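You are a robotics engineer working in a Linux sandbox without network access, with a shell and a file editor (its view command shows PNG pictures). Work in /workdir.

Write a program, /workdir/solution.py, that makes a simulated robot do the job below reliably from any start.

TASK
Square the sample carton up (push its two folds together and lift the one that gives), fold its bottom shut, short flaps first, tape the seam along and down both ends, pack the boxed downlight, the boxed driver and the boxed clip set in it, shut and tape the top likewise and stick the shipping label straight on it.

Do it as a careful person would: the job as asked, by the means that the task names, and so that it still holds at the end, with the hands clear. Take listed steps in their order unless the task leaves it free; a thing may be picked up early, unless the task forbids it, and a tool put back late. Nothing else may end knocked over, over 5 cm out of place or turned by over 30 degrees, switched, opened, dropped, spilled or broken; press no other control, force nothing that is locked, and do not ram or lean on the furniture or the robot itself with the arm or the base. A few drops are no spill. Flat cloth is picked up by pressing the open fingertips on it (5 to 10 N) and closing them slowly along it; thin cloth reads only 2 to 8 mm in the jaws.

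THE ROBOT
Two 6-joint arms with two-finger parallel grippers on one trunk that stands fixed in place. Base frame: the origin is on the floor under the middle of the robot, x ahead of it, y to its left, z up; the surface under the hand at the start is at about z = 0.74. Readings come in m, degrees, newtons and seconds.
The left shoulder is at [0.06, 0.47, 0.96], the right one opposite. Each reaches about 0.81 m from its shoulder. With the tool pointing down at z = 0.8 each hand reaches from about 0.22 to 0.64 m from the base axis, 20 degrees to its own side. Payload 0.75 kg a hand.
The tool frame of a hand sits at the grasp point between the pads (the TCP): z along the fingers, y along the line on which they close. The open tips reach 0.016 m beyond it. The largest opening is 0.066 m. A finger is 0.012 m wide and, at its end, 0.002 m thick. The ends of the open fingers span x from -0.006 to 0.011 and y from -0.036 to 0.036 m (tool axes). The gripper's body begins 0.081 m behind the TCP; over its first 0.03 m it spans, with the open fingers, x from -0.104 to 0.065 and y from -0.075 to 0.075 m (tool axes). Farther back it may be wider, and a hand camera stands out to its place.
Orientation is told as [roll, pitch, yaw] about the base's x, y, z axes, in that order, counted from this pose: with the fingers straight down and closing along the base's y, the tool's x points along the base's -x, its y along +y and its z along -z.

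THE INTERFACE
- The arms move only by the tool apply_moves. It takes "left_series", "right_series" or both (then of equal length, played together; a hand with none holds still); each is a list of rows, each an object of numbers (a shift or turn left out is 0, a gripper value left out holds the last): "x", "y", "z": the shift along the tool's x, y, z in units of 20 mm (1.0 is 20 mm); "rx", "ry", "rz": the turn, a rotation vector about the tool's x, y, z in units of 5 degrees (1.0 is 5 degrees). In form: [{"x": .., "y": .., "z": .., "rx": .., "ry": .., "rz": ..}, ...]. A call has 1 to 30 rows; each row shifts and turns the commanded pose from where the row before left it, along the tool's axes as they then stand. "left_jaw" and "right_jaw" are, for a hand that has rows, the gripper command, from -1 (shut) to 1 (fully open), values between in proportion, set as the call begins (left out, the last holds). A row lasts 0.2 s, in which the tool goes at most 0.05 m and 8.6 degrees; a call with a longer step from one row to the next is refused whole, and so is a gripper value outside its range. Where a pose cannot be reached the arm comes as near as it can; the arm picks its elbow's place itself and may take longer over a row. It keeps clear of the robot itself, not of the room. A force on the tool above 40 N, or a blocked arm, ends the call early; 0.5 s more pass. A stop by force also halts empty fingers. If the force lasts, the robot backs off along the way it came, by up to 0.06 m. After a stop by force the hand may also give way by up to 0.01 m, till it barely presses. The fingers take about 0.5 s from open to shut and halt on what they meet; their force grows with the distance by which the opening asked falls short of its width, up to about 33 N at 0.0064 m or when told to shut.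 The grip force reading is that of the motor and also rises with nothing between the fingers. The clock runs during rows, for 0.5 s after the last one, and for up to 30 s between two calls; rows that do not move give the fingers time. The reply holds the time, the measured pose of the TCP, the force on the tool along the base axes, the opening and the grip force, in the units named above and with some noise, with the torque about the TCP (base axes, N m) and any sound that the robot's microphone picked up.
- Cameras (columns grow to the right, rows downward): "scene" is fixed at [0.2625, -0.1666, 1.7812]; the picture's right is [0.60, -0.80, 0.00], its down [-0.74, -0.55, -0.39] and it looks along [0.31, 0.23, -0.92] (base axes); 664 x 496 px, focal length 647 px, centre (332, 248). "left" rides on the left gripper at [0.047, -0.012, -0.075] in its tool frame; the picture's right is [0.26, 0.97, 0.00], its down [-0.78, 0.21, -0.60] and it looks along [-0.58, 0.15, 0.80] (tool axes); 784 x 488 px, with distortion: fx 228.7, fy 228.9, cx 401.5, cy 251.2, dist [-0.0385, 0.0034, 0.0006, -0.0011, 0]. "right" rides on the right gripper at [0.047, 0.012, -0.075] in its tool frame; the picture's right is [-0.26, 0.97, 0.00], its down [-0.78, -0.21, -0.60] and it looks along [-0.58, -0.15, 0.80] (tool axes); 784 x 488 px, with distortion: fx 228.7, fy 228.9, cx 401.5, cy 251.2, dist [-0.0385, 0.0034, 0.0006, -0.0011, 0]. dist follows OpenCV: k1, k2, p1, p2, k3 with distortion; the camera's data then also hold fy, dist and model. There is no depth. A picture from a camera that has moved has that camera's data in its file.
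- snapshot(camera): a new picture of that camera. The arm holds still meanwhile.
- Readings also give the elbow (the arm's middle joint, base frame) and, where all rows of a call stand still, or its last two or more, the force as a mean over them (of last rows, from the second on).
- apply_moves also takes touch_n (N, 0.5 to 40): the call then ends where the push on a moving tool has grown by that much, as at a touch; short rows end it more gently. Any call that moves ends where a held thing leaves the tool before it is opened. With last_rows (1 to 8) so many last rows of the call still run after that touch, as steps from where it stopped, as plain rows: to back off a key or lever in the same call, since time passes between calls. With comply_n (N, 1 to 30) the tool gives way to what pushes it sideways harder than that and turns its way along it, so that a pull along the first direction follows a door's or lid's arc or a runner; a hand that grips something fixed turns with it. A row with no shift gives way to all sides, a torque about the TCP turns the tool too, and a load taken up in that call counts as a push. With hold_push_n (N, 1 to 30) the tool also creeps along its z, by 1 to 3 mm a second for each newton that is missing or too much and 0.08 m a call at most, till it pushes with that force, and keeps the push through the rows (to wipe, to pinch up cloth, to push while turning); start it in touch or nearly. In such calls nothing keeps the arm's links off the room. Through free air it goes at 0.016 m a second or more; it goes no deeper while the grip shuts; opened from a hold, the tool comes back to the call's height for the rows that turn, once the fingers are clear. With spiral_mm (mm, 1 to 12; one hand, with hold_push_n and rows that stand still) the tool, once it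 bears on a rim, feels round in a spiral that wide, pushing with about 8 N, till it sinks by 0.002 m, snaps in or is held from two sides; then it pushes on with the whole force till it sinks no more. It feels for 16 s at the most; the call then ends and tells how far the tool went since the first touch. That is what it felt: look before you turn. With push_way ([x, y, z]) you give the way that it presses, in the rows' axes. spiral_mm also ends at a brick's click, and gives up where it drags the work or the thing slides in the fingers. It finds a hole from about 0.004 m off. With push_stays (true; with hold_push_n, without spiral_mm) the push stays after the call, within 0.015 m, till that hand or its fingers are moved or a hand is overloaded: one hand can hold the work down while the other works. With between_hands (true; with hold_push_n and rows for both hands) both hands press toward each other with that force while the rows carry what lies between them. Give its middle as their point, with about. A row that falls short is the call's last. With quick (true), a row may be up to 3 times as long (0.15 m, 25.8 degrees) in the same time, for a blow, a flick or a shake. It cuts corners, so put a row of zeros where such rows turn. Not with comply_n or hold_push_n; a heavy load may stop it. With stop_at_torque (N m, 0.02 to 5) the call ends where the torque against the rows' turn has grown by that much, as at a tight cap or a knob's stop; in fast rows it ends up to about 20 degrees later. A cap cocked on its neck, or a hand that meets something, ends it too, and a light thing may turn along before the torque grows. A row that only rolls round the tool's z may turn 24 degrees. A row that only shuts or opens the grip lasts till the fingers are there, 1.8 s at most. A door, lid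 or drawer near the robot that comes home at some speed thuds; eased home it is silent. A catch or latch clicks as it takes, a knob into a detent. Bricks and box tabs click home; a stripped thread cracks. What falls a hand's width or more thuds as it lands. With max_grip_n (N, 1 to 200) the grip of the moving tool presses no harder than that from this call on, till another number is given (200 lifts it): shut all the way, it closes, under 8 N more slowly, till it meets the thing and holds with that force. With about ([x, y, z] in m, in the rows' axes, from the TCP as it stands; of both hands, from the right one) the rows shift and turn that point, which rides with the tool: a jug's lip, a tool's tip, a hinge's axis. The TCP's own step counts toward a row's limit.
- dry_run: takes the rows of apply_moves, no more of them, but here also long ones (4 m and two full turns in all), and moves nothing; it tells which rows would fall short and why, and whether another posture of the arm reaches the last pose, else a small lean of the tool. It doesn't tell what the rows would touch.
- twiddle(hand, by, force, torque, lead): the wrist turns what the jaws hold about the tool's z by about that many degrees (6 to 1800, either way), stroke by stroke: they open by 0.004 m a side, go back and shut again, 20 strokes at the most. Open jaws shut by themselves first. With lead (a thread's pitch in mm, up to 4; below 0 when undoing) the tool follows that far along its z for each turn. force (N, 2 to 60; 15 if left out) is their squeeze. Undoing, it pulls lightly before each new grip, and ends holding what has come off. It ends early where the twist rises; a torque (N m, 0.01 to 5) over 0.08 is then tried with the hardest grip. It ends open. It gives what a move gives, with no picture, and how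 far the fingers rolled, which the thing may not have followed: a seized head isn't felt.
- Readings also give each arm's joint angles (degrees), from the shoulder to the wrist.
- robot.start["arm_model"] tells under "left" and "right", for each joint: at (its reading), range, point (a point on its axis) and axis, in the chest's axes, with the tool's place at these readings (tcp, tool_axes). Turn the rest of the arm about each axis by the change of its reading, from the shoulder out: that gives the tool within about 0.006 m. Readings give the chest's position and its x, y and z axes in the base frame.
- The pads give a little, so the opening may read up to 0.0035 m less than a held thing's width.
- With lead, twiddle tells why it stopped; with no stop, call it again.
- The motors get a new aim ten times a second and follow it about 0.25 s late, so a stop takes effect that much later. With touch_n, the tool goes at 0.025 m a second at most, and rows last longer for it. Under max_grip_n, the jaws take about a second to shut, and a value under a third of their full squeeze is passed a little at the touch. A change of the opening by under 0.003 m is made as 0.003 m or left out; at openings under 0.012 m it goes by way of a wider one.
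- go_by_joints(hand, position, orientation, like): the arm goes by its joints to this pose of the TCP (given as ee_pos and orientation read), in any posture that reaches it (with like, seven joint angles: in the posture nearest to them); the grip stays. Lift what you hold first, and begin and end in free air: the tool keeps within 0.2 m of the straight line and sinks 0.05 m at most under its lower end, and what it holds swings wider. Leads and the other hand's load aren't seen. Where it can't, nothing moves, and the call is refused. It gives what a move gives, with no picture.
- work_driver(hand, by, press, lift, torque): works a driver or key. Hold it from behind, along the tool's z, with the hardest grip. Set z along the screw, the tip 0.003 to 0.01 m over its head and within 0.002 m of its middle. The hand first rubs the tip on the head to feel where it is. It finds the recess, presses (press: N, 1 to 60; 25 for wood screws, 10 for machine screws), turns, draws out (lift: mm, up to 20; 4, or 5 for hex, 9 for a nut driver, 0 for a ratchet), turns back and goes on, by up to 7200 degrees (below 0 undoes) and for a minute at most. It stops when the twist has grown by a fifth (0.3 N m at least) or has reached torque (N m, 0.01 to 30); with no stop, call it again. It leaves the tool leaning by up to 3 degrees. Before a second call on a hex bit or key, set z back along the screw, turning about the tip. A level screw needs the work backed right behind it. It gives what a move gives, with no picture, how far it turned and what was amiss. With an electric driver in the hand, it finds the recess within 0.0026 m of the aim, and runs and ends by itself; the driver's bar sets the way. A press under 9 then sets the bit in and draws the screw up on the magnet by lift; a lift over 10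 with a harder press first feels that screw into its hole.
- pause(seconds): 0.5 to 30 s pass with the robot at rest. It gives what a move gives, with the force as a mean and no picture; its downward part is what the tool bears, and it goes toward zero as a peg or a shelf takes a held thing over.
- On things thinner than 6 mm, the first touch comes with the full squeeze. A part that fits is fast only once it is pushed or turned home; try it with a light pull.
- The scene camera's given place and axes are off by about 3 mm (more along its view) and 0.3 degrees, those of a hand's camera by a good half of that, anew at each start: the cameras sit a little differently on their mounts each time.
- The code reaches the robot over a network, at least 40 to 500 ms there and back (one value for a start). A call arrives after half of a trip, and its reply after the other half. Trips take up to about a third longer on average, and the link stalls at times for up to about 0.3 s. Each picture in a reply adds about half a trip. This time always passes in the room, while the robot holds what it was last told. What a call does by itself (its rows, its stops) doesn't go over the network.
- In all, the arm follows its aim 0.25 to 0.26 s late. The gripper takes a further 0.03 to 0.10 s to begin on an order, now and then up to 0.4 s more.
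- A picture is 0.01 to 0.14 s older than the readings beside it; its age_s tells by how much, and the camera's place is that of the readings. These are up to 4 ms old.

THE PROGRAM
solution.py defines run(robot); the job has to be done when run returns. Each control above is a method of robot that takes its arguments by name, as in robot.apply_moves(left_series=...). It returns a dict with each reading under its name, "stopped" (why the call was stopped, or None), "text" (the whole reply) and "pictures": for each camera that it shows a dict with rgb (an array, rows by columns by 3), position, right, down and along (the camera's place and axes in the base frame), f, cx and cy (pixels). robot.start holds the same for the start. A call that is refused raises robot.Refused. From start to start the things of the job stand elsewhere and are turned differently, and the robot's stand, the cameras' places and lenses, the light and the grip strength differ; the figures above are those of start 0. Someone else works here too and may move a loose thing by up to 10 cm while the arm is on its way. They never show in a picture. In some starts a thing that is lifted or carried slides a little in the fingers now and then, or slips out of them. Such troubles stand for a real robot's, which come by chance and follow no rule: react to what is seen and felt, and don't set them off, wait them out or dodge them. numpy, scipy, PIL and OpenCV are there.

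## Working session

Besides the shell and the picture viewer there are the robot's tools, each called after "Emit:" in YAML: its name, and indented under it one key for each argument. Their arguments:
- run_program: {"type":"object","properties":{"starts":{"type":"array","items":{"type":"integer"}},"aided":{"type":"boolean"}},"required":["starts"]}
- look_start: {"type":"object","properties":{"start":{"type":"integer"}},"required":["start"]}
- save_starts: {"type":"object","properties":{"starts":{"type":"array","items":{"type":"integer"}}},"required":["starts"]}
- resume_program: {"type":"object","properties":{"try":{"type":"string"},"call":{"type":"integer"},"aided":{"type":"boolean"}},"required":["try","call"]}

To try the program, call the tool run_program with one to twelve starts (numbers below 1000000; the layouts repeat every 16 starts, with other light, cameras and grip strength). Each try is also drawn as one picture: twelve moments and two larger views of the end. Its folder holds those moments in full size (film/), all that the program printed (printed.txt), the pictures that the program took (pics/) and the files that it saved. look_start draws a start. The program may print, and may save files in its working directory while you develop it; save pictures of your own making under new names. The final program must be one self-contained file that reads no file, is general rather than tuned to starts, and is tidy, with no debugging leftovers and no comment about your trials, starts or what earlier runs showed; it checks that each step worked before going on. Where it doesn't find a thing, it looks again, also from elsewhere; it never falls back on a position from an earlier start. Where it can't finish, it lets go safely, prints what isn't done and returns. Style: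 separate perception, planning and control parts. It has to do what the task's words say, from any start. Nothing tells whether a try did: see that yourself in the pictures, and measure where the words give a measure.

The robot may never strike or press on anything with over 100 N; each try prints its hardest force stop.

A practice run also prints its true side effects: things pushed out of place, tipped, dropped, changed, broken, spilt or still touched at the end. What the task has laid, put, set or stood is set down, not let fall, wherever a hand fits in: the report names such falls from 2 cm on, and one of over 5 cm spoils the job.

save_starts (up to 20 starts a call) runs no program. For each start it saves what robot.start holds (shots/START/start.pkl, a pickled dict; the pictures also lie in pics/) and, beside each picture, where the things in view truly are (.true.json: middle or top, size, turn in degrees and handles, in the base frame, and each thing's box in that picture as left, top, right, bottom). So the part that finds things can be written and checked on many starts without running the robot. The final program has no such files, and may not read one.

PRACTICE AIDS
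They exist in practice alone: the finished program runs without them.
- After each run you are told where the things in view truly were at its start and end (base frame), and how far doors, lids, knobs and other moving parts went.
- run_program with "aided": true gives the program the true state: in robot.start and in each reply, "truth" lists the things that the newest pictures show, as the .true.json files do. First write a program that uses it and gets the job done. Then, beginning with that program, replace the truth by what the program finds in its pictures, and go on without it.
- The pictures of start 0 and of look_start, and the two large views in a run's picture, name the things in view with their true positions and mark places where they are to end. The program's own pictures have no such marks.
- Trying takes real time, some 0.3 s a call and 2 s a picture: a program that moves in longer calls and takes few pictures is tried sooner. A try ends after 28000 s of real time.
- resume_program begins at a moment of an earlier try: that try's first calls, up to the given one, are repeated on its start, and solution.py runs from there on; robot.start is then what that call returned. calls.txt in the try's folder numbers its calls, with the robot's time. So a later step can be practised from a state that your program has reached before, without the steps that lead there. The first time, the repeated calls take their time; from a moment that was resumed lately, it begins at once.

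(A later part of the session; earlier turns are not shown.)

```bash
cd /workdir && cat dev/src/60_job.py
```

```text
# ======================================================================================
# The job
# ======================================================================================

def columns(pairs):
    """Pairs of frames as the paths of the two hands."""
    return dict(zip(HANDS, map(list, zip(*pairs))))


def placed(frame, pairs):
    return columns([(frame @ left, frame @ right) for left, right in pairs])


class Job:
    """The steps of the job, and what is known of the things. A step may be begun anew after a trouble."""

    def __init__(self, robot):
        self.rig = Rig(robot)
        self.left, self.right = self.rig.left, self.rig.right
        self.scene = self.work = self.carton = None
        self.expected = []
        self.box_grip = self.label_grip = None
        self.gun_start = self.gun_home = self.gun_lift = self.hold = None

    def steps(self):
        return [("finding the things", self.learn_arms),
                ("making room", self.make_room),
                ("squaring the carton up", self.square_up),
                ("standing it up", self.stand_up),
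                ("folding the bottom's short flaps", self.fold_short_flaps),
                ("shutting and taping the bottom", self.seal),
                ("turning the carton over", self.turn_over),
                *[("packing the " + name, partial(self.pack, name)) for name in BOX_SIZES],
                ("folding the top's short flaps", self.fold_short_flaps),
                ("shutting and taping the top", self.seal),
                ("laying the label on", self.lay_label),
                ("pressing the label on", self.press_label),
                ("putting the tape gun back", self.return_gun)]

    # ---- troubles

    def persist(self, step, hands=HANDS, tries=3):
        """Does a step. After a trouble it lets go with these hands, looks at the carton, and begins anew."""
        for tried in range(1, tries + 1):
            try:
                if tried > 1 and self.scene:
                    self.see_carton()
                return step()
            except Exception as trouble:
                DEV.trouble(self)  #dev
                print("Trouble:", trouble)
                for hand in hands[::-1]:
                    self.let_go(hand)
                if tried == tries:
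                    raise

    def let_go(self, hand):
        """Puts back what a hand still holds, opens it, backs it off and parks it."""
        rig, arm = self.rig, self.rig.arms[hand]
        with suppress(Trouble):
            if arm.load == "tape gun" and arm.opening > 0.012:
                self.put_gun_back()
            elif arm.load in BOX_SIZES and arm.opening > 0.02:
                spot = self.scene.boxes[arm.load]
                above = 0.2 * (not self.carton.lies and norm((arm.aim.origin - spot.frame.origin)[:2]) > 0.06)
                rig.move(**{hand: [arm.aim.shifted(Z * max(0.0, TABLE + 0.06 + above - arm.aim.origin[2]))]}, speed=0.08)
                self.set_down(hand, spot, above)
        arm.unload()
        if not arm.parked:
            with suppress(Trouble):
                rig.grip(hand, min(WIDEST, arm.opening + 0.015))
                rig.move(**{hand: [arm.aim.pushing().shifted(0.01 * Z - 0.04 * arm.aim.axes[:, 2])]}, speed=0.05)
            with suppress(Trouble):
                self.park(hand)

    # ---- getting about

    def park(self, *hands):
        """Takes the hands up and out to their own sides."""
        for arm in (self.rig.arms[hand] for hand in hands if not self.rig.arms[hand].parked):
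            home = self.rig.calibration.true_tcp(arm.hand, PARKED) @ arm.tool
            raised = arm.aim.pushing().shifted(Z * max(0.0, 1.06 - arm.aim.origin[2]))
            aside = raised.shifted((home.origin - raised.origin) * [0.5, 0.7, 0])
            paths = ([raised, home], [home]) if arm.planned[4] > 0 else ()
            for path in (*paths, [raised, aside], [aside], [raised]):
                if arm.can_hurry(path):
                    self.rig.move(**{arm.hand: path}, speed=FAST)
                    break
            self.rig.swing(arm.hand, PARKED)

    def approach(self, hand, path, opening=None):
        """Takes a hand to the first frame of a path, high in free air, in a posture that suits all of it."""
        arm, jaws = self.rig.arms[hand], None if opening is None else {hand: opening}
        top = max(arm.aim.origin[2], path[0].origin[2])
        way = [frame.pushing().shifted(Z * (top - frame.origin[2])) for frame in (arm.aim, path[0])]
        if not arm.can_hurry(way + path[:1], path):
            self.park(hand)
            way = [path[0]]
            if not arm.can_hurry(path[:1], path):
                self.rig.swing(hand, arm.posture_for(path))
        self.rig.move(**{hand: way + path[:1]}, speed=FAST, jaws=jaws)

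    # ---- looking

    def tour(self, hand, poses):
        """The views of a parked hand from those of the poses that it reaches."""
        views = []
        for pose in poses:
            if self.rig.arms[hand].can_hurry([pose]):
                self.rig.move(**{hand: [pose]}, speed=FAST, jaws={hand: WIDEST})
                views.append(self.rig.look(hand))
        self.park(hand)
        return views

    def search(self, what, find, near, views=None):
        """What find() makes of the views. Where that is nothing, the parked hands look again from elsewhere."""
        views = views or self.rig.look_around()
        found = find(views)
        for hand in sorted(HANDS, key=lambda hand: -SIDE[hand] * near[1]):
            if found is None and self.rig.arms[hand].parked:
                DEV.log("ELSEWHERE", what, hand, getattr(DEV, "fits", ""))  #dev
                views += self.tour(hand, lookouts(hand, near))
                found = find(views)
        if found is None:
            raise Trouble(f"the {what} is not to be seen")
        return found

    def see_flat_carton(self):
        find = partial(find_flat_carton, near=place_of(self.carton.frame), screen=self.scene.obstacles())
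        place = self.search("flat carton", find, self.carton.frame.origin)
        self.carton = flat_carton(*place)
        DEV.carton(self, "flat")  #dev
        return place

    def see_carton(self, views=None):
        """Looks whether the carton has become as expected or is as it was, and how it stands."""
        guesses = self.expected + [self.carton]
        DEV.guessed(self, guesses)  #dev
        find = partial(find_carton, guesses=guesses, screen=self.scene.obstacles())
        self.carton, self.expected = self.search("carton", find, guesses[0].frame.origin, views), []
        DEV.carton(self, "seen " + DEV.fits)  #dev

    def see_box(self, name, views=None):
        def find(views):
            return (find_box(views, name, papers, place_of(known.frame), known.floor, screen)
                    or find_box(views, name, papers, screen=screen))

        known, papers = self.scene.boxes[name], self.scene.papers()
        screen = self.scene.obstacles(but=name) + self.carton.solids()
        box = self.search(name, find, known.frame.origin, views)
        box.frame = box.frame.turned(turn(Z, 180 * (box.frame.axes[:, 0] @ known.frame.axes[:, 0] < 0)))
        self.scene.boxes[name] = box
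        DEV.things("est %s %.0f" % ((box.frame.origin * 1000).round(), box.frame.yaw), name)  #dev
        return box

    def see_gun(self, views=None):
        def find(views):
            return find_gun(views, place_of(self.scene.gun), screen) or find_gun(views, screen=screen)

        screen = self.scene.obstacles(but="gun") + self.carton.solids()
        self.scene.gun = self.search("tape gun", find, self.scene.gun.origin, views)
        DEV.things("est %s %.0f" % ((self.scene.gun.origin * 1000).round(), self.scene.gun.yaw), "gun")  #dev
        return self.scene.gun

    def see_hold(self, pry=0.0):
        """How the gun is held now; it is thought to be pried so much farther than it was."""
        views = self.rig.look("right"), self.rig.look("scene")
        if self.right.opening < 0.012:
            raise Trouble("the tape gun is not in the hand")
        return self.hold.followed(*views, self.right.tcp, pry)

    def see_held_gun(self, most_slip=0.03):
        """Looks how the gun hangs in the hand, and makes its roller the tool."""
        self.hold = self.see_hold()
        self.right.tool = gun_as_tool(self.hold.hang)
        if self.hold.slip[0] > most_slip:
            raise Trouble("the tape gun has slid in the fingers")

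    def see_seam(self):
        """Sees to it that the flaps stay shut by themselves, and gives the parts of the seam that are bare."""
        views = self.rig.look_around()
        self.see_carton(views)
        self.check_shut()
        for hand, end in (("right", FAR_END), ("left", NEAR_END)):
            views += self.tour(hand, plan_end_views(self.carton, end))
        return bare_parts(views, self.carton, self.scene.obstacles() + self.carton.solids())

    def see_label(self, near, views=None):
        find = partial(find_laid_label, near=near, screen=self.carton.solids())
        label = self.search("label", find, near.origin, views)
        DEV.things("est %s %.1f" % ((label.origin * 1000).round(), label.yaw), "shipping")  #dev
        return label

    def learn_arms(self):
        """Finds out where the hands truly are from many views of the flat carton, and finds the things."""
        rig = self.rig
        views = [rig.look("scene")]
        for hand in HANDS:
            rig.swing(hand, PARKED)
        views += rig.look_around()
        rig.calibration.learn_tints(views)
        place = guess_flat_carton([rig.calibration.correct(view) for view in views])
        for hand in HANDS:
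            views += self.tour(hand, calibration_tour(hand, np.r_[place[:2], TABLE]))
        place, shares = calibrate(rig.calibration, views, place)
        DEV.log("cal", place * [1000, 1000, 1], (np.array(shares) * 100).astype(int), *[rig.calibration.of_arm(h)[0] for h in HANDS])  #dev
        if sorted(shares)[3] < 0.55:
            raise Trouble("the views of the carton do not agree")
        self.carton = flat_carton(*place)
        DEV.carton(self, "flat")  #dev
        left, right = (np.array([0.45, y, TABLE]) for y in (0.25, -0.35))
        self.scene = Scene(*find_table(views), self.search("label", find_label, right, views),
                           self.search("tape gun", find_gun, right, views), {})
        for name in BOX_SIZES:
            self.scene.boxes[name] = self.search(name, partial(find_box, name=name, papers=self.scene.papers()), left, views)
        self.gun_start = self.scene.gun
        DEV.log("table", self.scene.front, self.scene.left, self.scene.leaflet.origin * 1000)  #dev

    # ---- making room

    def make_room(self):
        """Sets the boxes aside and slides the flat carton to where both arms can open it."""
        views = self.rig.look_around()
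        for name in BOX_SIZES:
            self.see_box(name, views)
        self.work = choose_work_place(self.scene)
        start, goal = self.see_flat_carton(), choose_flat_place(self.scene, self.work)
        zone = work_zone(self.scene, [start, (start + goal) / 2, goal])
        astray = [name for name, box in self.scene.boxes.items()
                  if zone.distance(box.solids().skin()).min() < 0 or not is_handy(self.scene, name, box)]
        while astray:
            moved = next((name for name in astray if self.set_aside(name, zone)), None)
            if moved:
                astray.remove(moved)
            elif not any(self.hand_over(name) or self.draw_in(name) for name in astray):
                raise Trouble(f"the {astray[0]} cannot be set aside")
        self.park("left")
        start = self.see_flat_carton()
        if norm((start - goal) / [0.012, 0.015, 5]) > 1:
            self.slide_flat_carton(start, goal)
            if norm((self.see_flat_carton() - goal) / [0.025, 0.03, 10]) > 1:
                raise Trouble("the flat carton has not slid to its place")

    def set_aside(self, name, zone):
        """Sets a box outside the zone with the left hand, if that can be done."""
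        obstacles = self.scene.obstacles(but=name)
        if not self.carton.lies:
            obstacles = obstacles + self.carton.solids()
        plan = plan_transfer("left", self.scene.boxes[name], storage_places(self.scene, name, zone), obstacles)
        if plan:
            self.transfer("left", name, *plan)
        return plan is not None

    def hand_over(self, name):
        """Has the right hand lay a box on the flat carton for the left one, if that can be done."""
        box, (x, y, _) = self.scene.boxes[name], self.carton.ground.at([-0.02, 0.0, 0.0])
        spots = [lying_box(box.size, x, y, box.frame.yaw + turned, TABLE + 0.011) for turned in (0, 30, -30, 60, -60)]
        plan = plan_transfer("right", box, spots, self.scene.obstacles(but=name)) if box.floor < TABLE + 0.005 else None
        if plan:
            self.park("left")
            self.transfer("right", name, *plan)
            self.park("right")
        return plan is not None

    def draw_in(self, name):
        """Draws a far box nearer with a fingertip on its top, if that can be done."""
        rig, box = self.rig, self.scene.boxes[name]
        plan = plan_drawing_in(box, self.scene.obstacles(but=name))
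        if plan:
            tips, pull = plan
            self.approach("left", [hover_over(tips).pushing(), tips], WIDEST)
            if norm(self.see_box(name, rig.look_around("left")).frame.origin - box.frame.origin) > 0.01:
                raise Trouble(f"the {name} has been moved")
            rig.move(left=[tips.shifted(0.008 * Z).pushing()], settle=True)
            tips = tips.shifted(-Z * rig.press(-Z, left=tips)["left"])
            rig.move(left=[tips.shifted(pull)], speed=0.03)
            DEV.hands(self, "drawn")  #dev
            rig.move(left=[hover_over(tips.shifted(pull)).pushing()])
            self.scene.boxes[name] = Box(box.frame.shifted(pull), box.size)
            if norm(self.see_box(name, rig.look_around("left")).frame.origin - box.frame.origin) < 0.01:
                raise Trouble(f"the {name} does not come nearer")
        return plan is not None

    def transfer(self, hand, name, grip, spot):
        self.pick_box(hand, name, grip)
        self.set_down(hand, spot)
        if norm(self.see_box(name, self.rig.look_around(hand)).frame.origin - spot.frame.origin) > 0.025:
            raise Trouble(f"the {name} does not lie where it was set")

    def pick_box(self, hand, name, grip):
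        rig, arm, known = self.rig, self.rig.arms[hand], self.scene.boxes[name]
        self.approach(hand, [hover_over(known.frame @ grip), known.frame @ grip], WIDEST)
        box = self.see_box(name, rig.look_around(hand))
        if not is_near(known.frame, box.frame, 0.012, 10):
            raise Trouble(f"the {name} has been moved")
        tips = box.frame @ grip
        rig.move(**{hand: [hover_over(tips), tips.shifted(-0.035 * tips.axes[:, 2])]}, settle=True)
< truncated lines 300-576 >
...ING if force else 0.0})
            rig.move(right=path[1:2], speed=0.06)
            if force:
                rig.grip("right", 0.0, force)
            rig.move(right=path[1:-1], speed=0.05)
            DEV.peek(self, "slid", "gun", cam="right")  #dev
            if force:
                rig.grip("right", GUN_OPENING)
            rig.move(right=path[-1:])
            self.park("right")
        raise Trouble("the tape gun cannot be brought to its place")

    def take_gun(self):
        """Takes the gun by its handle, with the wrist flipped. One that does not lie handy is first brought to lie so."""
        rig, arm, gun = self.rig, self.right, self.see_gun()
        if not (gun.axes[2, 2] > 0.5 and is_near(gun, self.gun_start, 0.12, 40) and self.plan_gun_lift()):
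            self.bring_gun(self.gun_start)
        lift = self.plan_gun_lift()
        if lift:
            rig.swing("right", arm.postures(lift.grip(0.13))[1])
            self.come_over_gun()
            lift = self.gun_lift = self.plan_gun_lift()
        if not lift:
            raise OutOfReach("the tape gun lies so that it cannot be taken")
        rig.move(right=[lift.grip(0.13), lift.grip(0.06)], settle=True, jaws={"right": GUN_OPENING})
        rig.move(right=[lift.grip()] * 3, speed=0.06)
        DEV.hands(self, "at gun")  #dev
        rig.grip("right", 0.0)
        self.hold, arm.tool = Hold(lift.hang), gun_as_tool(lift.hang, 90)
        arm.load, arm.weight, arm.weight_centre = "tape gun", GUN_WEIGHT, GUN_GRIP.local(GUN_BALANCE)
        rig.move(right=lift.rollers(), speed=0.1)
        self.see_held_gun()

    def return_gun(self):
        """Sees to it that the gun lies where it was taken from."""
        if self.right.load:
            self.put_gun_back()
            self.park("right")
        self.bring_gun(self.gun_home)

    def put_gun_back(self):
        """Lays the gun down as it was taken up. It is looked at once more over its place, as it may have slid."""
        rig, arm, lift = self.rig, self.right, self.gun_lift
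        away = [self.carton.frame @ roller for roller in plan_leaving_seam()]
        ahead = self.carton.frame.local(arm.aim.origin)
        if ahead[1] < 0.1:
            rise = arm.aim.pushing().shifted(Z * max(0.0, LID + 0.04 - ahead[2]))
            rig.move(right=[rise] + away[1 if ahead[0] > 0 else 2:])
        for stops in (1, 2):
            self.see_held_gun(math.inf)
            DEV.gun(self, "back")  #dev
            arm.tool = FINGERTIP
            ways = (replace(lift, sweep=sweep, lean=lift.lean + more).laying(self.hold.hang)
                    for more in (0, 4) for sweep in GUN_SWEEPS)
            path = first_good(ways, arm.spare, 4.0)
            DEV.log("   lay", arm.spare(path))  #dev
            rig.move(right=path[:stops], settle=stops == 2)
        rig.move(right=path[2:], speed=0.06)
        self.scene.gun = lift.gun
        arm.unload()
        rig.move(right=[arm.aim] * 2)
        rig.grip("right", GUN_OPENING)
        rig.move(right=[arm.aim.shifted(0.13 * Z).turned(turn(lift.gun.axes[:, 0], 6) @ turn(lift.gun.axes[:, 1], -6))])

    def pry_on_wall(self, place, free, pry):
        """Sets the roller on a place of an end wall, and pries on till the wrist feels it bear hard enough.
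        Gives the pry that it took, or None if the roller has slipped off."""
        frame, end, z = place
        arm, most = self.right, 0.0
        while True:
            self.rig.move(right=[frame @ on_wall(end, z, pry, 4.5)] * 2, speed=0.025)
            borne = end * (arm.torque - free) @ arm.tcp.axes[:, 2]
            DEV.log("      pry %.1f borne %.2f op %.1f" % (pry, borne, arm.opening * 1000))  #dev
            if borne < max(most - 0.2, 0.02 * pry - 0.1):
                return None
            if borne > WALL_TORQUES[end] or pry >= MOST_PRY:
                return pry
            most, pry = max(most, borne), min(pry + min(1 + 6 * (WALL_TORQUES[end] - borne), 3.5), MOST_PRY)

    def tape_wall(self, end):
        """Presses the roller on an end wall, anew if it is seen to wander off, and rolls it down and up that wall."""
        rig = self.rig
        for tried, drift in enumerate(WALL_DRIFTS[end], 1):
            self.see_held_gun()
            frame, z, rolled = self.carton.frame @ Frame(-drift * Y), WALL_START, False
            rig.move(right=[frame @ on_wall(end, z, gap=0.011)], speed=0.05, settle=True)
            DEV.gun(self, "ready")  #dev
            rig.heard.clear()  #dev
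            free = self.right.torque
            pry = self.pry_on_wall((frame, end, z), free, 2.0)
            DEV.gun(self, "z %.0f pry %d rips %d" % (z * 1000, pry or -1, rig.times_heard("rip")), ())  #dev
            if pry:
                roller = self.right.tcp @ gun_as_tool(self.see_hold(-0.75 * end * pry).hang)
                _, aside, height = self.carton.frame.local(roller.origin) - LID * Z
                DEV.gun(self, "seen %.0f %.0f" % (aside * 1000, height * 1000), ())  #dev
                rolled = abs(aside + WALL_DRIFTS[end][-1]) < 0.011 or tried == len(WALL_DRIFTS[end])
            for stop in WALL_RUNS[end] if rolled else ():
                if pry:
                    z = stop + np.clip(WALL_START - height, -0.008, 0.008)
                    pry = self.pry_on_wall((frame, end, z), free, pry)
                    DEV.gun(self, "run %.0f p%d rips %d" % (z * 1000, pry or -1, rig.times_heard("rip")))  #dev
            rig.move(right=[frame @ on_wall(end, z, 3, gap=0.012)], speed=0.05)
            if rolled:
                return

    def land_on_top(self):
        """Presses the roller on the seam close to its far end, and gives the carton's frame as it is felt."""
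        rig, frame = self.rig, self.carton.frame
        for inside in (0.016, 0.028):
            rig.move(right=[frame @ on_top(-END - 0.018, gap=0.012, slope=95), frame @ on_top(inside - END, gap=0.012)], speed=0.08)
            self.see_held_gun()
            rig.move(right=[frame @ on_top(inside - END, gap=0.008)], speed=0.05, settle=True)
            lower = rig.press(-Z, right=frame @ on_top(inside - END, 9))["right"]
            DEV.gun(self, "on top %.0f" % (lower * 1000))  #dev
            if lower < 0.012:
                return frame.shifted(-lower * Z)
        raise Trouble("the roller slips off the carton's edge")

    def tape_top(self):
        """Runs the roller along the seam. The left hand gives way to it once the tape holds the flaps."""
        rig, arm, frame = self.rig, self.right, self.carton.frame
        rig.heard.clear()  #dev
        seam = self.land_on_top()
        rig.move(right=[seam @ on_top(-0.04, 9)], speed=0.03)
        DEV.gun(self, "third rips %d" % rig.times_heard("rip"))  #dev
        rig.move(left=[frame @ holding_seam(0).shifted([0.01, 0, 0.02]), frame @ holding_aside(up=0.02)], settle=True)
        rig.press(-Z, left=frame @ holding_aside(8))
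        rig.move(right=[seam @ on_top(END - 0.04, 9)], speed=0.03)
        height = arm.aim.origin[2]
        self.see_held_gun()
        seam = seam.shifted(Z * (arm.aim.origin[2] - height))
        rig.move(right=[seam @ on_top(END - 0.002, 9)], speed=0.03)
        DEV.gun(self, "end rips %d" % rig.times_heard("rip"))  #dev
        rig.move(right=[frame @ on_top(END - 0.002, gap=0.01)], speed=0.05)

    def hold_seam(self):
        frame = self.carton.frame
        way = [frame @ holding_seam(0).shifted(up * Z) for up in (0.09, 0.015)]
        self.approach("left", way + [frame @ holding_aside()], WIDEST)
        self.rig.move(left=way[1:], settle=True)
        self.rig.press(-Z, left=frame @ holding_seam(13))

    def tape_seam(self, parts):
        """Runs the gun up the far end, along the top and down the near end, but past ends that are not named."""
        rig = self.rig
        if self.left.parked:
            self.hold_seam()
        try:
            self.persist(self.take_gun, ("right",))
        finally:
            self.expected = [self.carton.with_flaps(90, 90, *long) for long in ((90, 90), (45, 90), (90, 45), (45, 45))]
        frame = self.carton.frame
        rig.move(right=[frame @ on_wall(FAR_END, 0.03, gap=0.04)])
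        if FAR_END in parts:
            rig.move(right=[frame @ on_wall(FAR_END, WALL_START, gap=0.015)])
            self.tape_wall(FAR_END)
        self.tape_top()
        if NEAR_END in parts:
            rig.move(left=[self.left.aim.pushing(-18 * Z)], speed=0.03)
            rig.move(right=[frame @ on_wall(NEAR_END, z, gap=gap) for z, gap in ((0.018, 0.005), (0.0, 0.015), (WALL_START, 0.015))], speed=0.08)
            self.tape_wall(NEAR_END)
        rig.move(right=[frame @ plan_leaving_seam()[0]], speed=0.08)
        rig.move(left=[frame @ holding_aside(up=up) for up in (0.0, 0.06)])
        self.park("left")
        with suppress(Trouble):
            self.persist(self.return_gun, ("right",))

    # ---- packing

    def pack(self, name):
        """Packs a box, unless it has slipped into the carton already, and sees that it is in there."""
        if seen_inside(self.rig.look_around(), self.carton, name) < 0.3:
            self.place_carton(choose_packing_place(self.scene), 180)
            self.put_in(name, *self.plan_putting_in(name))
            inside = seen_inside(self.rig.look_around("left"), self.carton, name)
            DEV.things("inside %.2f" % inside, "boxed")  #dev
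            self.park("left")
            if inside < 0.3:
                raise Trouble(f"the {name} is not to be seen in the carton")
        del self.scene.boxes[name]

    def plan_putting_in(self, name):
        """The grip on a box and its turn in the carton. A box that does not lie handy is first set so."""
        for _ in range(3):
            plan = plan_packing(self.see_box(name), name, self.carton, self.scene.obstacles(but=name) + self.carton.solids())
            if plan:
                return plan
            zone = Solids([block([-0.17, -0.15, -0.1], [0.17, 0.15, 0.1])]).placed(self.carton.frame)
            if not (self.set_aside(name, zone) or self.draw_in(name)):
                break
            self.park("left")
        raise OutOfReach(f"the {name} cannot be taken so that it goes into the carton")

    def put_in(self, name, grip, turned):
        rig = self.rig
        self.pick_box("left", name, grip)
        rig.move(left=[over_carton(self.left.aim)])
        self.see_carton()
        size = self.scene.boxes[name].size
        way_in = plan_way_in(self.carton, berth(self.carton, name, size, turned) @ grip)
        rig.move(left=carrying("left", self.left.aim, way_in[0], size, grip))
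        rig.move(left=way_in[1:2], speed=0.06, settle=True)
        rig.move(left=way_in[2:], speed=0.04)
        DEV.peek(self, "in", name)  #dev
        rig.grip("left", size[1] + 0.007)
        self.left.unload()
        rig.move(left=way_in[2:3], speed=0.05)
        if name == "downlight":
            shove = plan_shoving(self.carton, way_in[-1])
            rig.move(left=shove[:1], speed=0.05)
            rig.move(left=shove[1:], speed=0.04, jaws={"left": 0.0})
            way_in = plan_way_in(self.carton, shove[-1])
        rig.move(left=way_in[1::-1], speed=0.08)

    # ---- the label

    def take_label(self):
        """Peels the label off its feeder, and makes the hinge of its pinched third the tool."""
        rig, arm = self.rig, self.right
        grip = self.label_grip = plan_label_grip(arm, self.scene, self.carton)
        lay = [frame @ grip.tips for frame in grip.laying(self.carton.frame @ LABEL_PLACE)]
        self.approach("right", grip.taking(self.scene.label) + grip.peeling(self.scene.label) + lay, LABEL_OPENING)
        known, self.scene.label = self.scene.label, self.see_label(self.scene.label, rig.look_around("right"))
        if norm(self.scene.label.origin - known.origin) > 0.015:
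            raise Trouble("the label has been moved")
        take = grip.taking(self.scene.label)
        rig.move(right=take[:3], speed=0.1, settle=True)
        rig.move(right=take[3:], speed=0.04, settle=True)
        DEV.peek(self, "at label", "shipping")  #dev
        rig.grip("right", 0.0)
        rig.move(right=grip.peeling(self.scene.label), speed=0.04)
        arm.tool = FINGERTIP @ grip.tips.inverse()

    def lay_label(self):
        """Lays the label along the carton's top, beside the seam. The left hand holds it there while the right one leaves."""
        rig, arm = self.rig, self.right
        self.take_label()
        self.see_carton()
        grip, place = self.label_grip, self.carton.frame @ LABEL_PLACE
        lay = grip.laying(place)
        rig.move(right=lay[:2], speed=0.1, settle=True)
        find = partial(fit_held_label, held=arm.pose, droops=LABEL_DROOPS, screen=self.carton.solids())
        arm.tool = arm.tcp.inverse() @ self.search("label in the hand", find, place.origin)
        DEV.things("held, goal %s %.1f" % ((place.origin * 1000).round(), place.yaw), "shipping")  #dev
        rig.move(right=lay[1:2], speed=0.04, settle=True)
        rig.move(right=lay[2:], speed=0.02)
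        arm.unload()
        self.dab(place, [(THIRD, 0.0), (0.01, 0.0), (0.028, 0.0)])
        rig.grip("right", 0.012)
        leave = grip.leaving(arm.aim)
        rig.move(right=leave[:2], speed=0.02)
        DEV.peek(self, "out", "shipping")  #dev
        rig.move(right=leave[2:])
        self.park("right")

    def press_label(self):
        self.dab(self.carton.frame @ LABEL_PLACE, [(x * THIRD, y) for y in (0.0, 0.024, -0.024) for x in (0, -1.1, 1.1)])
        self.rig.move(left=[self.left.aim.pushing().shifted(0.07 * Z)])
        self.park("left")
        self.see_carton()
        label = self.see_label(self.carton.frame @ LABEL_PLACE)
        if abs(wrap(label.yaw - self.carton.frame.yaw, 180)) > 8:
            raise Trouble("the label lies askew")

    def dab(self, label, spots):
        """Presses the left fingertips on one spot of the label after another, and stays on the last."""
        rig = self.rig
        if self.left.parked:
            self.approach("left", [dabbing(label, *spots[0], up=0.08), dabbing(label, THIRD), dabbing(label, -THIRD)], 0.0)
        else:
            rig.move(left=[self.left.aim.pushing().shifted(0.012 * Z)], speed=0.04)
        rig.move(left=[dabbing(label, *spots[0], up=0.012)], settle=True)
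        label = label.shifted(-Z * rig.press(-Z, left=dabbing(label, *spots[0], 8))["left"])
        path = [self.left.aim]
        for spot in spots[1:]:
            path += [path[-1].pushing().shifted(0.01 * Z), dabbing(label, *spot, up=0.01)] + [dabbing(label, *spot, 8)] * 3
        rig.move(left=path[1:], speed=0.04)


def run(robot):
    job = Job(robot)
    steps = job.steps()
    for done, (_, step) in enumerate(steps):
        try:
            job.persist(step)
        except Exception:
            print("Not done:", "; ".join(words for words, _ in steps[done:]))
            return
    print("The carton is packed, taped and labelled.")
```

```bash
cd /workdir && sed -n 296,582p dev/src/60_job.py
```

```text
        if not is_near(known.frame, box.frame, 0.012, 10):
            raise Trouble(f"the {name} has been moved")
        tips = box.frame @ grip
        rig.move(**{hand: [hover_over(tips), tips.shifted(-0.035 * tips.axes[:, 2])]}, settle=True)
        rig.move(**{hand: [tips]}, speed=0.06, settle=True)
        rig.grip(hand, 0.0)
        DEV.hands(self, "at " + name)  #dev
        arm.load, self.box_grip = name, aligned(grip)
        rig.move(**{hand: [hover_over(tips)]})
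        DEV.hands(self, "has " + name)  #dev
        if abs(arm.opening - box.size[1]) > 0.006:
            raise Trouble(f"the {name} is not in the hand")

    def set_down(self, hand, spot, above=0.0):
        """Carries the box that a hand holds to a spot, and sets it down there."""
        rig, arm, tips = self.rig, self.rig.arms[hand], spot.frame @ self.box_grip
        way = carrying(hand, arm.aim, hover_over(tips).shifted(above * Z), spot.size, self.box_grip)
        rig.move(**{hand: way + [tips.shifted(0.015 * Z)]}, settle=True)
        rig.move(**{hand: [tips.shifted(0.001 * Z)]}, speed=0.04)
        rig.grip(hand, WIDEST)
        self.scene.boxes[arm.load] = spot
        arm.unload()
        rig.move(**{hand: [hover_over(tips)]})

    def slide_flat_carton(self, start, goal):
        """Presses on the flat carton near its folds and slides it."""
        course = [pressing_flat(place, 0, 8) for place in [start] + plan_flat_slide(self.scene, start, goal)]
        above = [pressing_flat(start, 0.08, 0), pressing_flat(start, 0.01, 0)]
        for hand, path in columns(above + course).items():
            self.approach(hand, path, 0.0)
        self.rig.move(**columns(above[1:]), settle=True)
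        lower = self.rig.press(-Z, **dict(zip(HANDS, course[0])))
        self.rig.move(**{hand: [tips.shifted(-lower[hand] * Z) for tips in path]
                         for hand, path in columns(course[1:]).items()}, speed=0.04)
        DEV.hands(self, "slid %s" % lower)  #dev
        self.rig.move(**columns([pressing_flat(goal, 0.005, 0), pressing_flat(goal, 0.08, 0)]), speed=0.06)
        self.carton = flat_carton(*goal)
        self.park(*HANDS)

    # ---- squaring the carton up and turning it

    def square_up(self):
        """Opens the flat carton, and bends it past square for a while so that it springs back to square."""
        for _ in range(4):
            if self.carton.corner > 82:
                return
            if self.carton.corner < 16:
                self.lift_fold()
            else:
                self.overbend()
            self.park(*HANDS)
            self.see_carton()
        raise Trouble("the carton does not stay square")

    def expect_lying(self, ground, *corners):
        self.expected = [lying_carton(*ground.origin[:2], ground.yaw + 90, corner) for corner in corners]

    def lift_fold(self):
        """Pushes the two folds together, lifts the one that gives, and lets it down to where it then rests."""
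        rig = self.rig
        near, lift, lower = (placed(self.carton.ground, part) for part in plan_opening())
        for hand in HANDS:
            self.approach(hand, near[hand] + lift[hand], 0.0)
        self.expect_lying(self.carton.ground, 30, 55)
        rig.move(**{hand: near[hand][1:2] for hand in HANDS}, settle=True)
        rig.move(**{hand: near[hand][2:] for hand in HANDS}, speed=0.04, settle=True)
        rig.move(**lift, speed=0.025)
        DEV.peek(self, "arc")  #dev
        rig.wait(15)
        rig.move(**lower, speed=0.06)

    def overbend(self):
        def slid(far):
            return self.carton.ground @ Frame(-far * Y)

        rig = self.rig
        slide = first_good(np.arange(0, 0.3, 0.02), lambda far: self.right.best_spare(
            [slid(far - 0.015) @ tips for tips in plan_overbend()[0]]), 8.0)
        DEV.log("   slide", slide)  #dev
        near, lift = (placed(self.carton.ground, part) for part in plan_straddling(self.carton.corner, slide))
        for hand, opening in zip(HANDS, (0.0, STRADDLE - 0.004)):
            self.approach(hand, near[hand] + lift[hand], opening)
        self.expect_lying(slid(slide), 90, 65, 40)
        rig.move(**near, settle=True)
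        rig.move(**lift, speed=0.035)
        DEV.peek(self, "square")  #dev
        ground = slid(slide - (self.left.pose.origin - self.left.aim.origin) @ self.carton.ground.axes[:, 1])
        ground = ground.shifted(-Z * (rig.press(-Z, right=ground @ astride_fold(88, 0, (3.5, -14)))["right"] + 0.001))
        rig.move(left=[ground @ at_fold(0.2, 0.04, -43), ground @ at_fold(0.3, 0.28, -30)])
        there, back = ([ground @ frame for frame in part] for part in plan_overbend())
        rig.move(right=there, speed=0.03, jaws={"right": STRADDLE})
        DEV.peek(self, "over")  #dev
        rig.wait(45)
        rig.move(right=back, speed=0.06, jaws={"right": STRADDLE + 0.004})

    def tumble(self, plan, goal):
        rig, paths = self.rig, {hand: plan.paths(hand) for hand in HANDS}
        for hand, opening in zip(HANDS, (WIDEST, 0.0)):
            self.approach(hand, sum(paths[hand], []), opening)
        self.expected = [goal]
        for stage, speed in enumerate((0.15, 0.02, 0.06, 0.06)):
            rig.move(**{hand: paths[hand][stage] for hand in HANDS}, speed=speed, settle=stage == 0)
            DEV.peek(self, "tumble %d" % stage) if stage == 2 else None  #dev
        self.park(*HANDS)
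        self.see_carton()

    def stand_up(self):
        """Stands the carton on its top flaps."""
        if self.carton.lies:
            self.tumble(plan_standing_up(self.carton, self.work), upright_carton(*self.work, 90))
        if self.carton.lies:
            raise Trouble("the carton has not stood up")

    def turn_over(self):
        goal = upright_carton(*choose_packing_place(self.scene), 180, closed_below=True)
        if not self.carton.closed_below:
            self.tumble(plan_flip(self.carton, goal), goal)
        if not self.carton.closed_below:
            raise Trouble("the carton has not turned over")

    def place_carton(self, place, yaw):
        """Pinches a long flap and draws the upright carton over the table, unless it already stands there."""
        rig = self.rig
        for _ in range(3):
            start = self.carton.frame
            goal = standing(*place, start.origin[2], yaw)
            if is_near(start, goal, 0.02, 7):
                return
            path = first_good((plan_drag(start, goal, *pinch) for pinch in PINCHES), self.right.best_spare, 8.0)
            self.approach("right", path, 0.04)
            rig.move(right=path[1:2], speed=0.08, settle=True)
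            self.expected = [replace(self.carton, frame=start.blend(goal, share)) for share in (1, 0.5)]
            rig.grip("right", 0.0)
            rig.move(right=path[1:-1], speed=0.04)
            rig.grip("right", 0.04)
            rig.move(right=path[-1:])
            self.park("right")
            self.see_carton()
        raise Trouble("the carton cannot be drawn to its place")

    # ---- the flaps

    def fold_short_flaps(self):
        """Folds the short flaps well past shut and keeps them so for a while, that they stay down."""
        rig, (most, rest) = self.rig, (126, 75) if self.carton.closed_below else (156, 99)
        if min(self.carton.upper[SHORT]) > 60:
            return
        self.place_carton(self.work, 90)
        near, fold, away = ({hand: [self.carton.frame @ tips for tips in plan_short_flap(hand, most)[k]]
                             for hand in HANDS} for k in range(3))
        for hand in HANDS:
            self.approach(hand, near[hand] + fold[hand], 0.0)
        rig.move(**near, settle=True)
        self.expected = [self.carton.with_flaps(*short, 0, 0) for short in ((rest, rest), (rest, 20), (20, rest))]
        rig.move(**fold, speed=0.04)
        DEV.peek(self, "shorts")  #dev
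        rig.wait(50)
        rig.move(**away, speed=0.08)
        self.park(*HANDS)
        self.see_carton()
        if min(self.carton.upper[SHORT]) < 60:
            raise Trouble("a short flap does not stay down")

    def bend_far_flap(self):
        """The left hand pinches its long flap and bends it so far that it stays half folded.

        Short flaps that stand up would bar it, so the right hand holds those down till it is over them.
        """
        rig, frame, barred = self.rig, self.carton.frame, min(self.carton.upper[SHORT]) < 93
        wedge = [frame @ wedging(z) for z in (0.12, 0.04, -0.032)]
        near = [frame @ pinching_far_flap(0, 0.07).shifted(up * Z) for up in (0.04, 0.0)]
        bend = [frame @ pinching_far_flap(angle) for angle in (0, 10, 20, 30, 42, 53, 64, 75)]
        self.approach("left", near + bend, 0.04)
        rig.move(left=near[1:], settle=True)
        if barred:
            self.approach("right", wedge, WIDEST)
            rig.move(right=wedge[1:2], settle=True)
            rig.move(right=wedge[2:], speed=0.03)
            DEV.peek(self, "wedged")  #dev
        rig.move(left=bend[:1], speed=0.06, settle=True)
        rig.grip("left", 0.0)
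        self.expected = [self.carton.with_flaps(*np.maximum(self.carton.upper[SHORT], 87), 0, 38)]
        rig.move(left=bend[:5], speed=0.03)
        if barred:
            rig.grip("right", 0.03)
            rig.move(right=wedge[1::-1] + [wedge[0].shifted(0.12 * frame.axes[:, 1])], speed=0.08)
        rig.move(left=bend[5:], speed=0.03)
        DEV.peek(self, "onward")  #dev
        rig.wait(40)
        rig.move(left=bend[:3:-1], speed=0.04)
        rig.grip("left", 0.03)
        rig.move(left=[frame @ pinching_far_flap(42, 0.07)], speed=0.06)
        self.park(*HANDS)
        self.see_carton()
        if self.carton.upper[3] < 25:
            raise Trouble("the long flap does not stay bent")

    def come_to_flap(self, hand, near, fold):
        near = [self.carton.frame @ tips for tips in near]
        self.approach(hand, near + fold, WIDEST if hand == "left" else 0.0)
        self.rig.move(**{hand: near}, settle=True)

    def fold_long_flaps(self):
        """Folds both long flaps shut, and leaves the left hand holding them."""
        rig = self.rig
        if self.carton.upper[2] < 15:
            self.place_carton(self.work, SEAM)
        if self.carton.upper[3] < 25:
            self.bend_far_flap()
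        frame, (first, pairs) = self.carton.frame, plan_long_flaps()
        first, fold = [frame @ tips for tips in first], placed(frame, pairs)
        self.come_to_flap("left", way_to_flap(on_far_flap, 25), first + fold["left"])
        self.expected = [self.carton.with_flaps(90, 90, *long) for long in ((90, 90), (40, 90), (90, 45), (45, 45))]
        rig.move(left=first + fold["left"][:1], speed=0.03)
        DEV.peek(self, "first")  #dev
        self.come_to_flap("right", way_to_flap(on_near_flap), fold["right"])
        rig.move(**fold, speed=0.03)
        DEV.peek(self, "longs")  #dev
        rig.press(-Z, left=frame @ holding_seam(13))
        rig.move(right=[self.right.aim.pushing().shifted(frame.axes @ [-0.03, 0.09, 0.09])])
        self.park("right")
        self.see_carton()
        DEV.hands(self, "held")  #dev
        self.check_shut()

    def check_shut(self):
        if min(self.carton.upper[LONG]) < SHUT:
            self.expected = [self.carton.with_flaps(90, 90, 45, 45)]
            raise Trouble("the long flaps are not shut")

    # ---- taping

    def seal(self):
        """Shuts the long flaps and tapes them, and tapes again what is then seen to be bare."""
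        if min(self.carton.upper[LONG]) < SHUT:
            self.fold_long_flaps()
            DEV.here(self, "tape")  #dev
        bare = self.see_seam() if self.left.parked else SEAM_PARTS
        for _ in range(3):
            if bare:
                self.tape_seam(bare)
                bare = self.see_seam()
                DEV.here(self, "again %s" % bare) if bare else None  #dev
        if bare:
            print("Not done: some of a seam is still bare")

    def plan_gun_lift(self):
        """How the gun can be taken from where it lies, or None."""
        def spare(lift):
            path = lift.taking()
            return max((self.right.spare(path, joints) for joints in self.right.postures(path[0])[1:]), default=0.0)

        lifts = (GunLift(self.scene.gun, *lean, sweep) for lean in GUN_LEANS for sweep in GUN_SWEEPS)
        lift = first_good(lifts, spare, 6.0)
        DEV.log("   lift", lift.lean, lift.pitch, lift.sweep, spare(lift))  #dev
        return lift if spare(lift) > 1 else None

    def come_over_gun(self):
        """Opens the right hand above the gun, and sees from there that it still lies as it did."""
        known = self.scene.gun
        self.rig.grip("right", WIDEST)
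        if not is_near(known, self.see_gun(self.rig.look_around("right")), 0.015, 10):
            raise Trouble("the tape gun has been moved")
        self.gun_home = self.gun_home or self.scene.gun

    def bring_gun(self, goal):
        """Sees to it that the gun lies on its plate at a place, however and wherever it has come to rest."""
        rig, arm = self.rig, self.right
        for _ in range(8):
            gun = self.see_gun()
            if gun.axes[2, 2] > 0.5 and is_near(gun, goal, 0.025, 15):
                return
            moves = plan_gun_moves(gun, goal, self.scene.obstacles(but="gun") + self.carton.solids())
            path, force = next((move for move in moves if arm.best_spare(move[0]) > 3), (None, 0))
            if path is None:
                raise OutOfReach("the tape gun lies so that it cannot be taken")
            DEV.log("   MOVE GUN", force, len(path), path[1].origin * 1000, path[1].axes[:, 2])  #dev
            self.approach("right", path)
            self.come_over_gun()
            rig.move(right=[path[0], path[1].pushing().shifted(-0.04 * path[1].axes[:, 2])], settle=True,
                     jaws={"right": GUN_OPENING if force else 0.0})
            rig.move(right=path[1:2], speed=0.06)
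            if force:
                rig.grip("right", 0.0, force)
            rig.move(right=path[1:-1], speed=0.05)
            DEV.peek(self, "slid", "gun", cam="right")  #dev
            if force:
```

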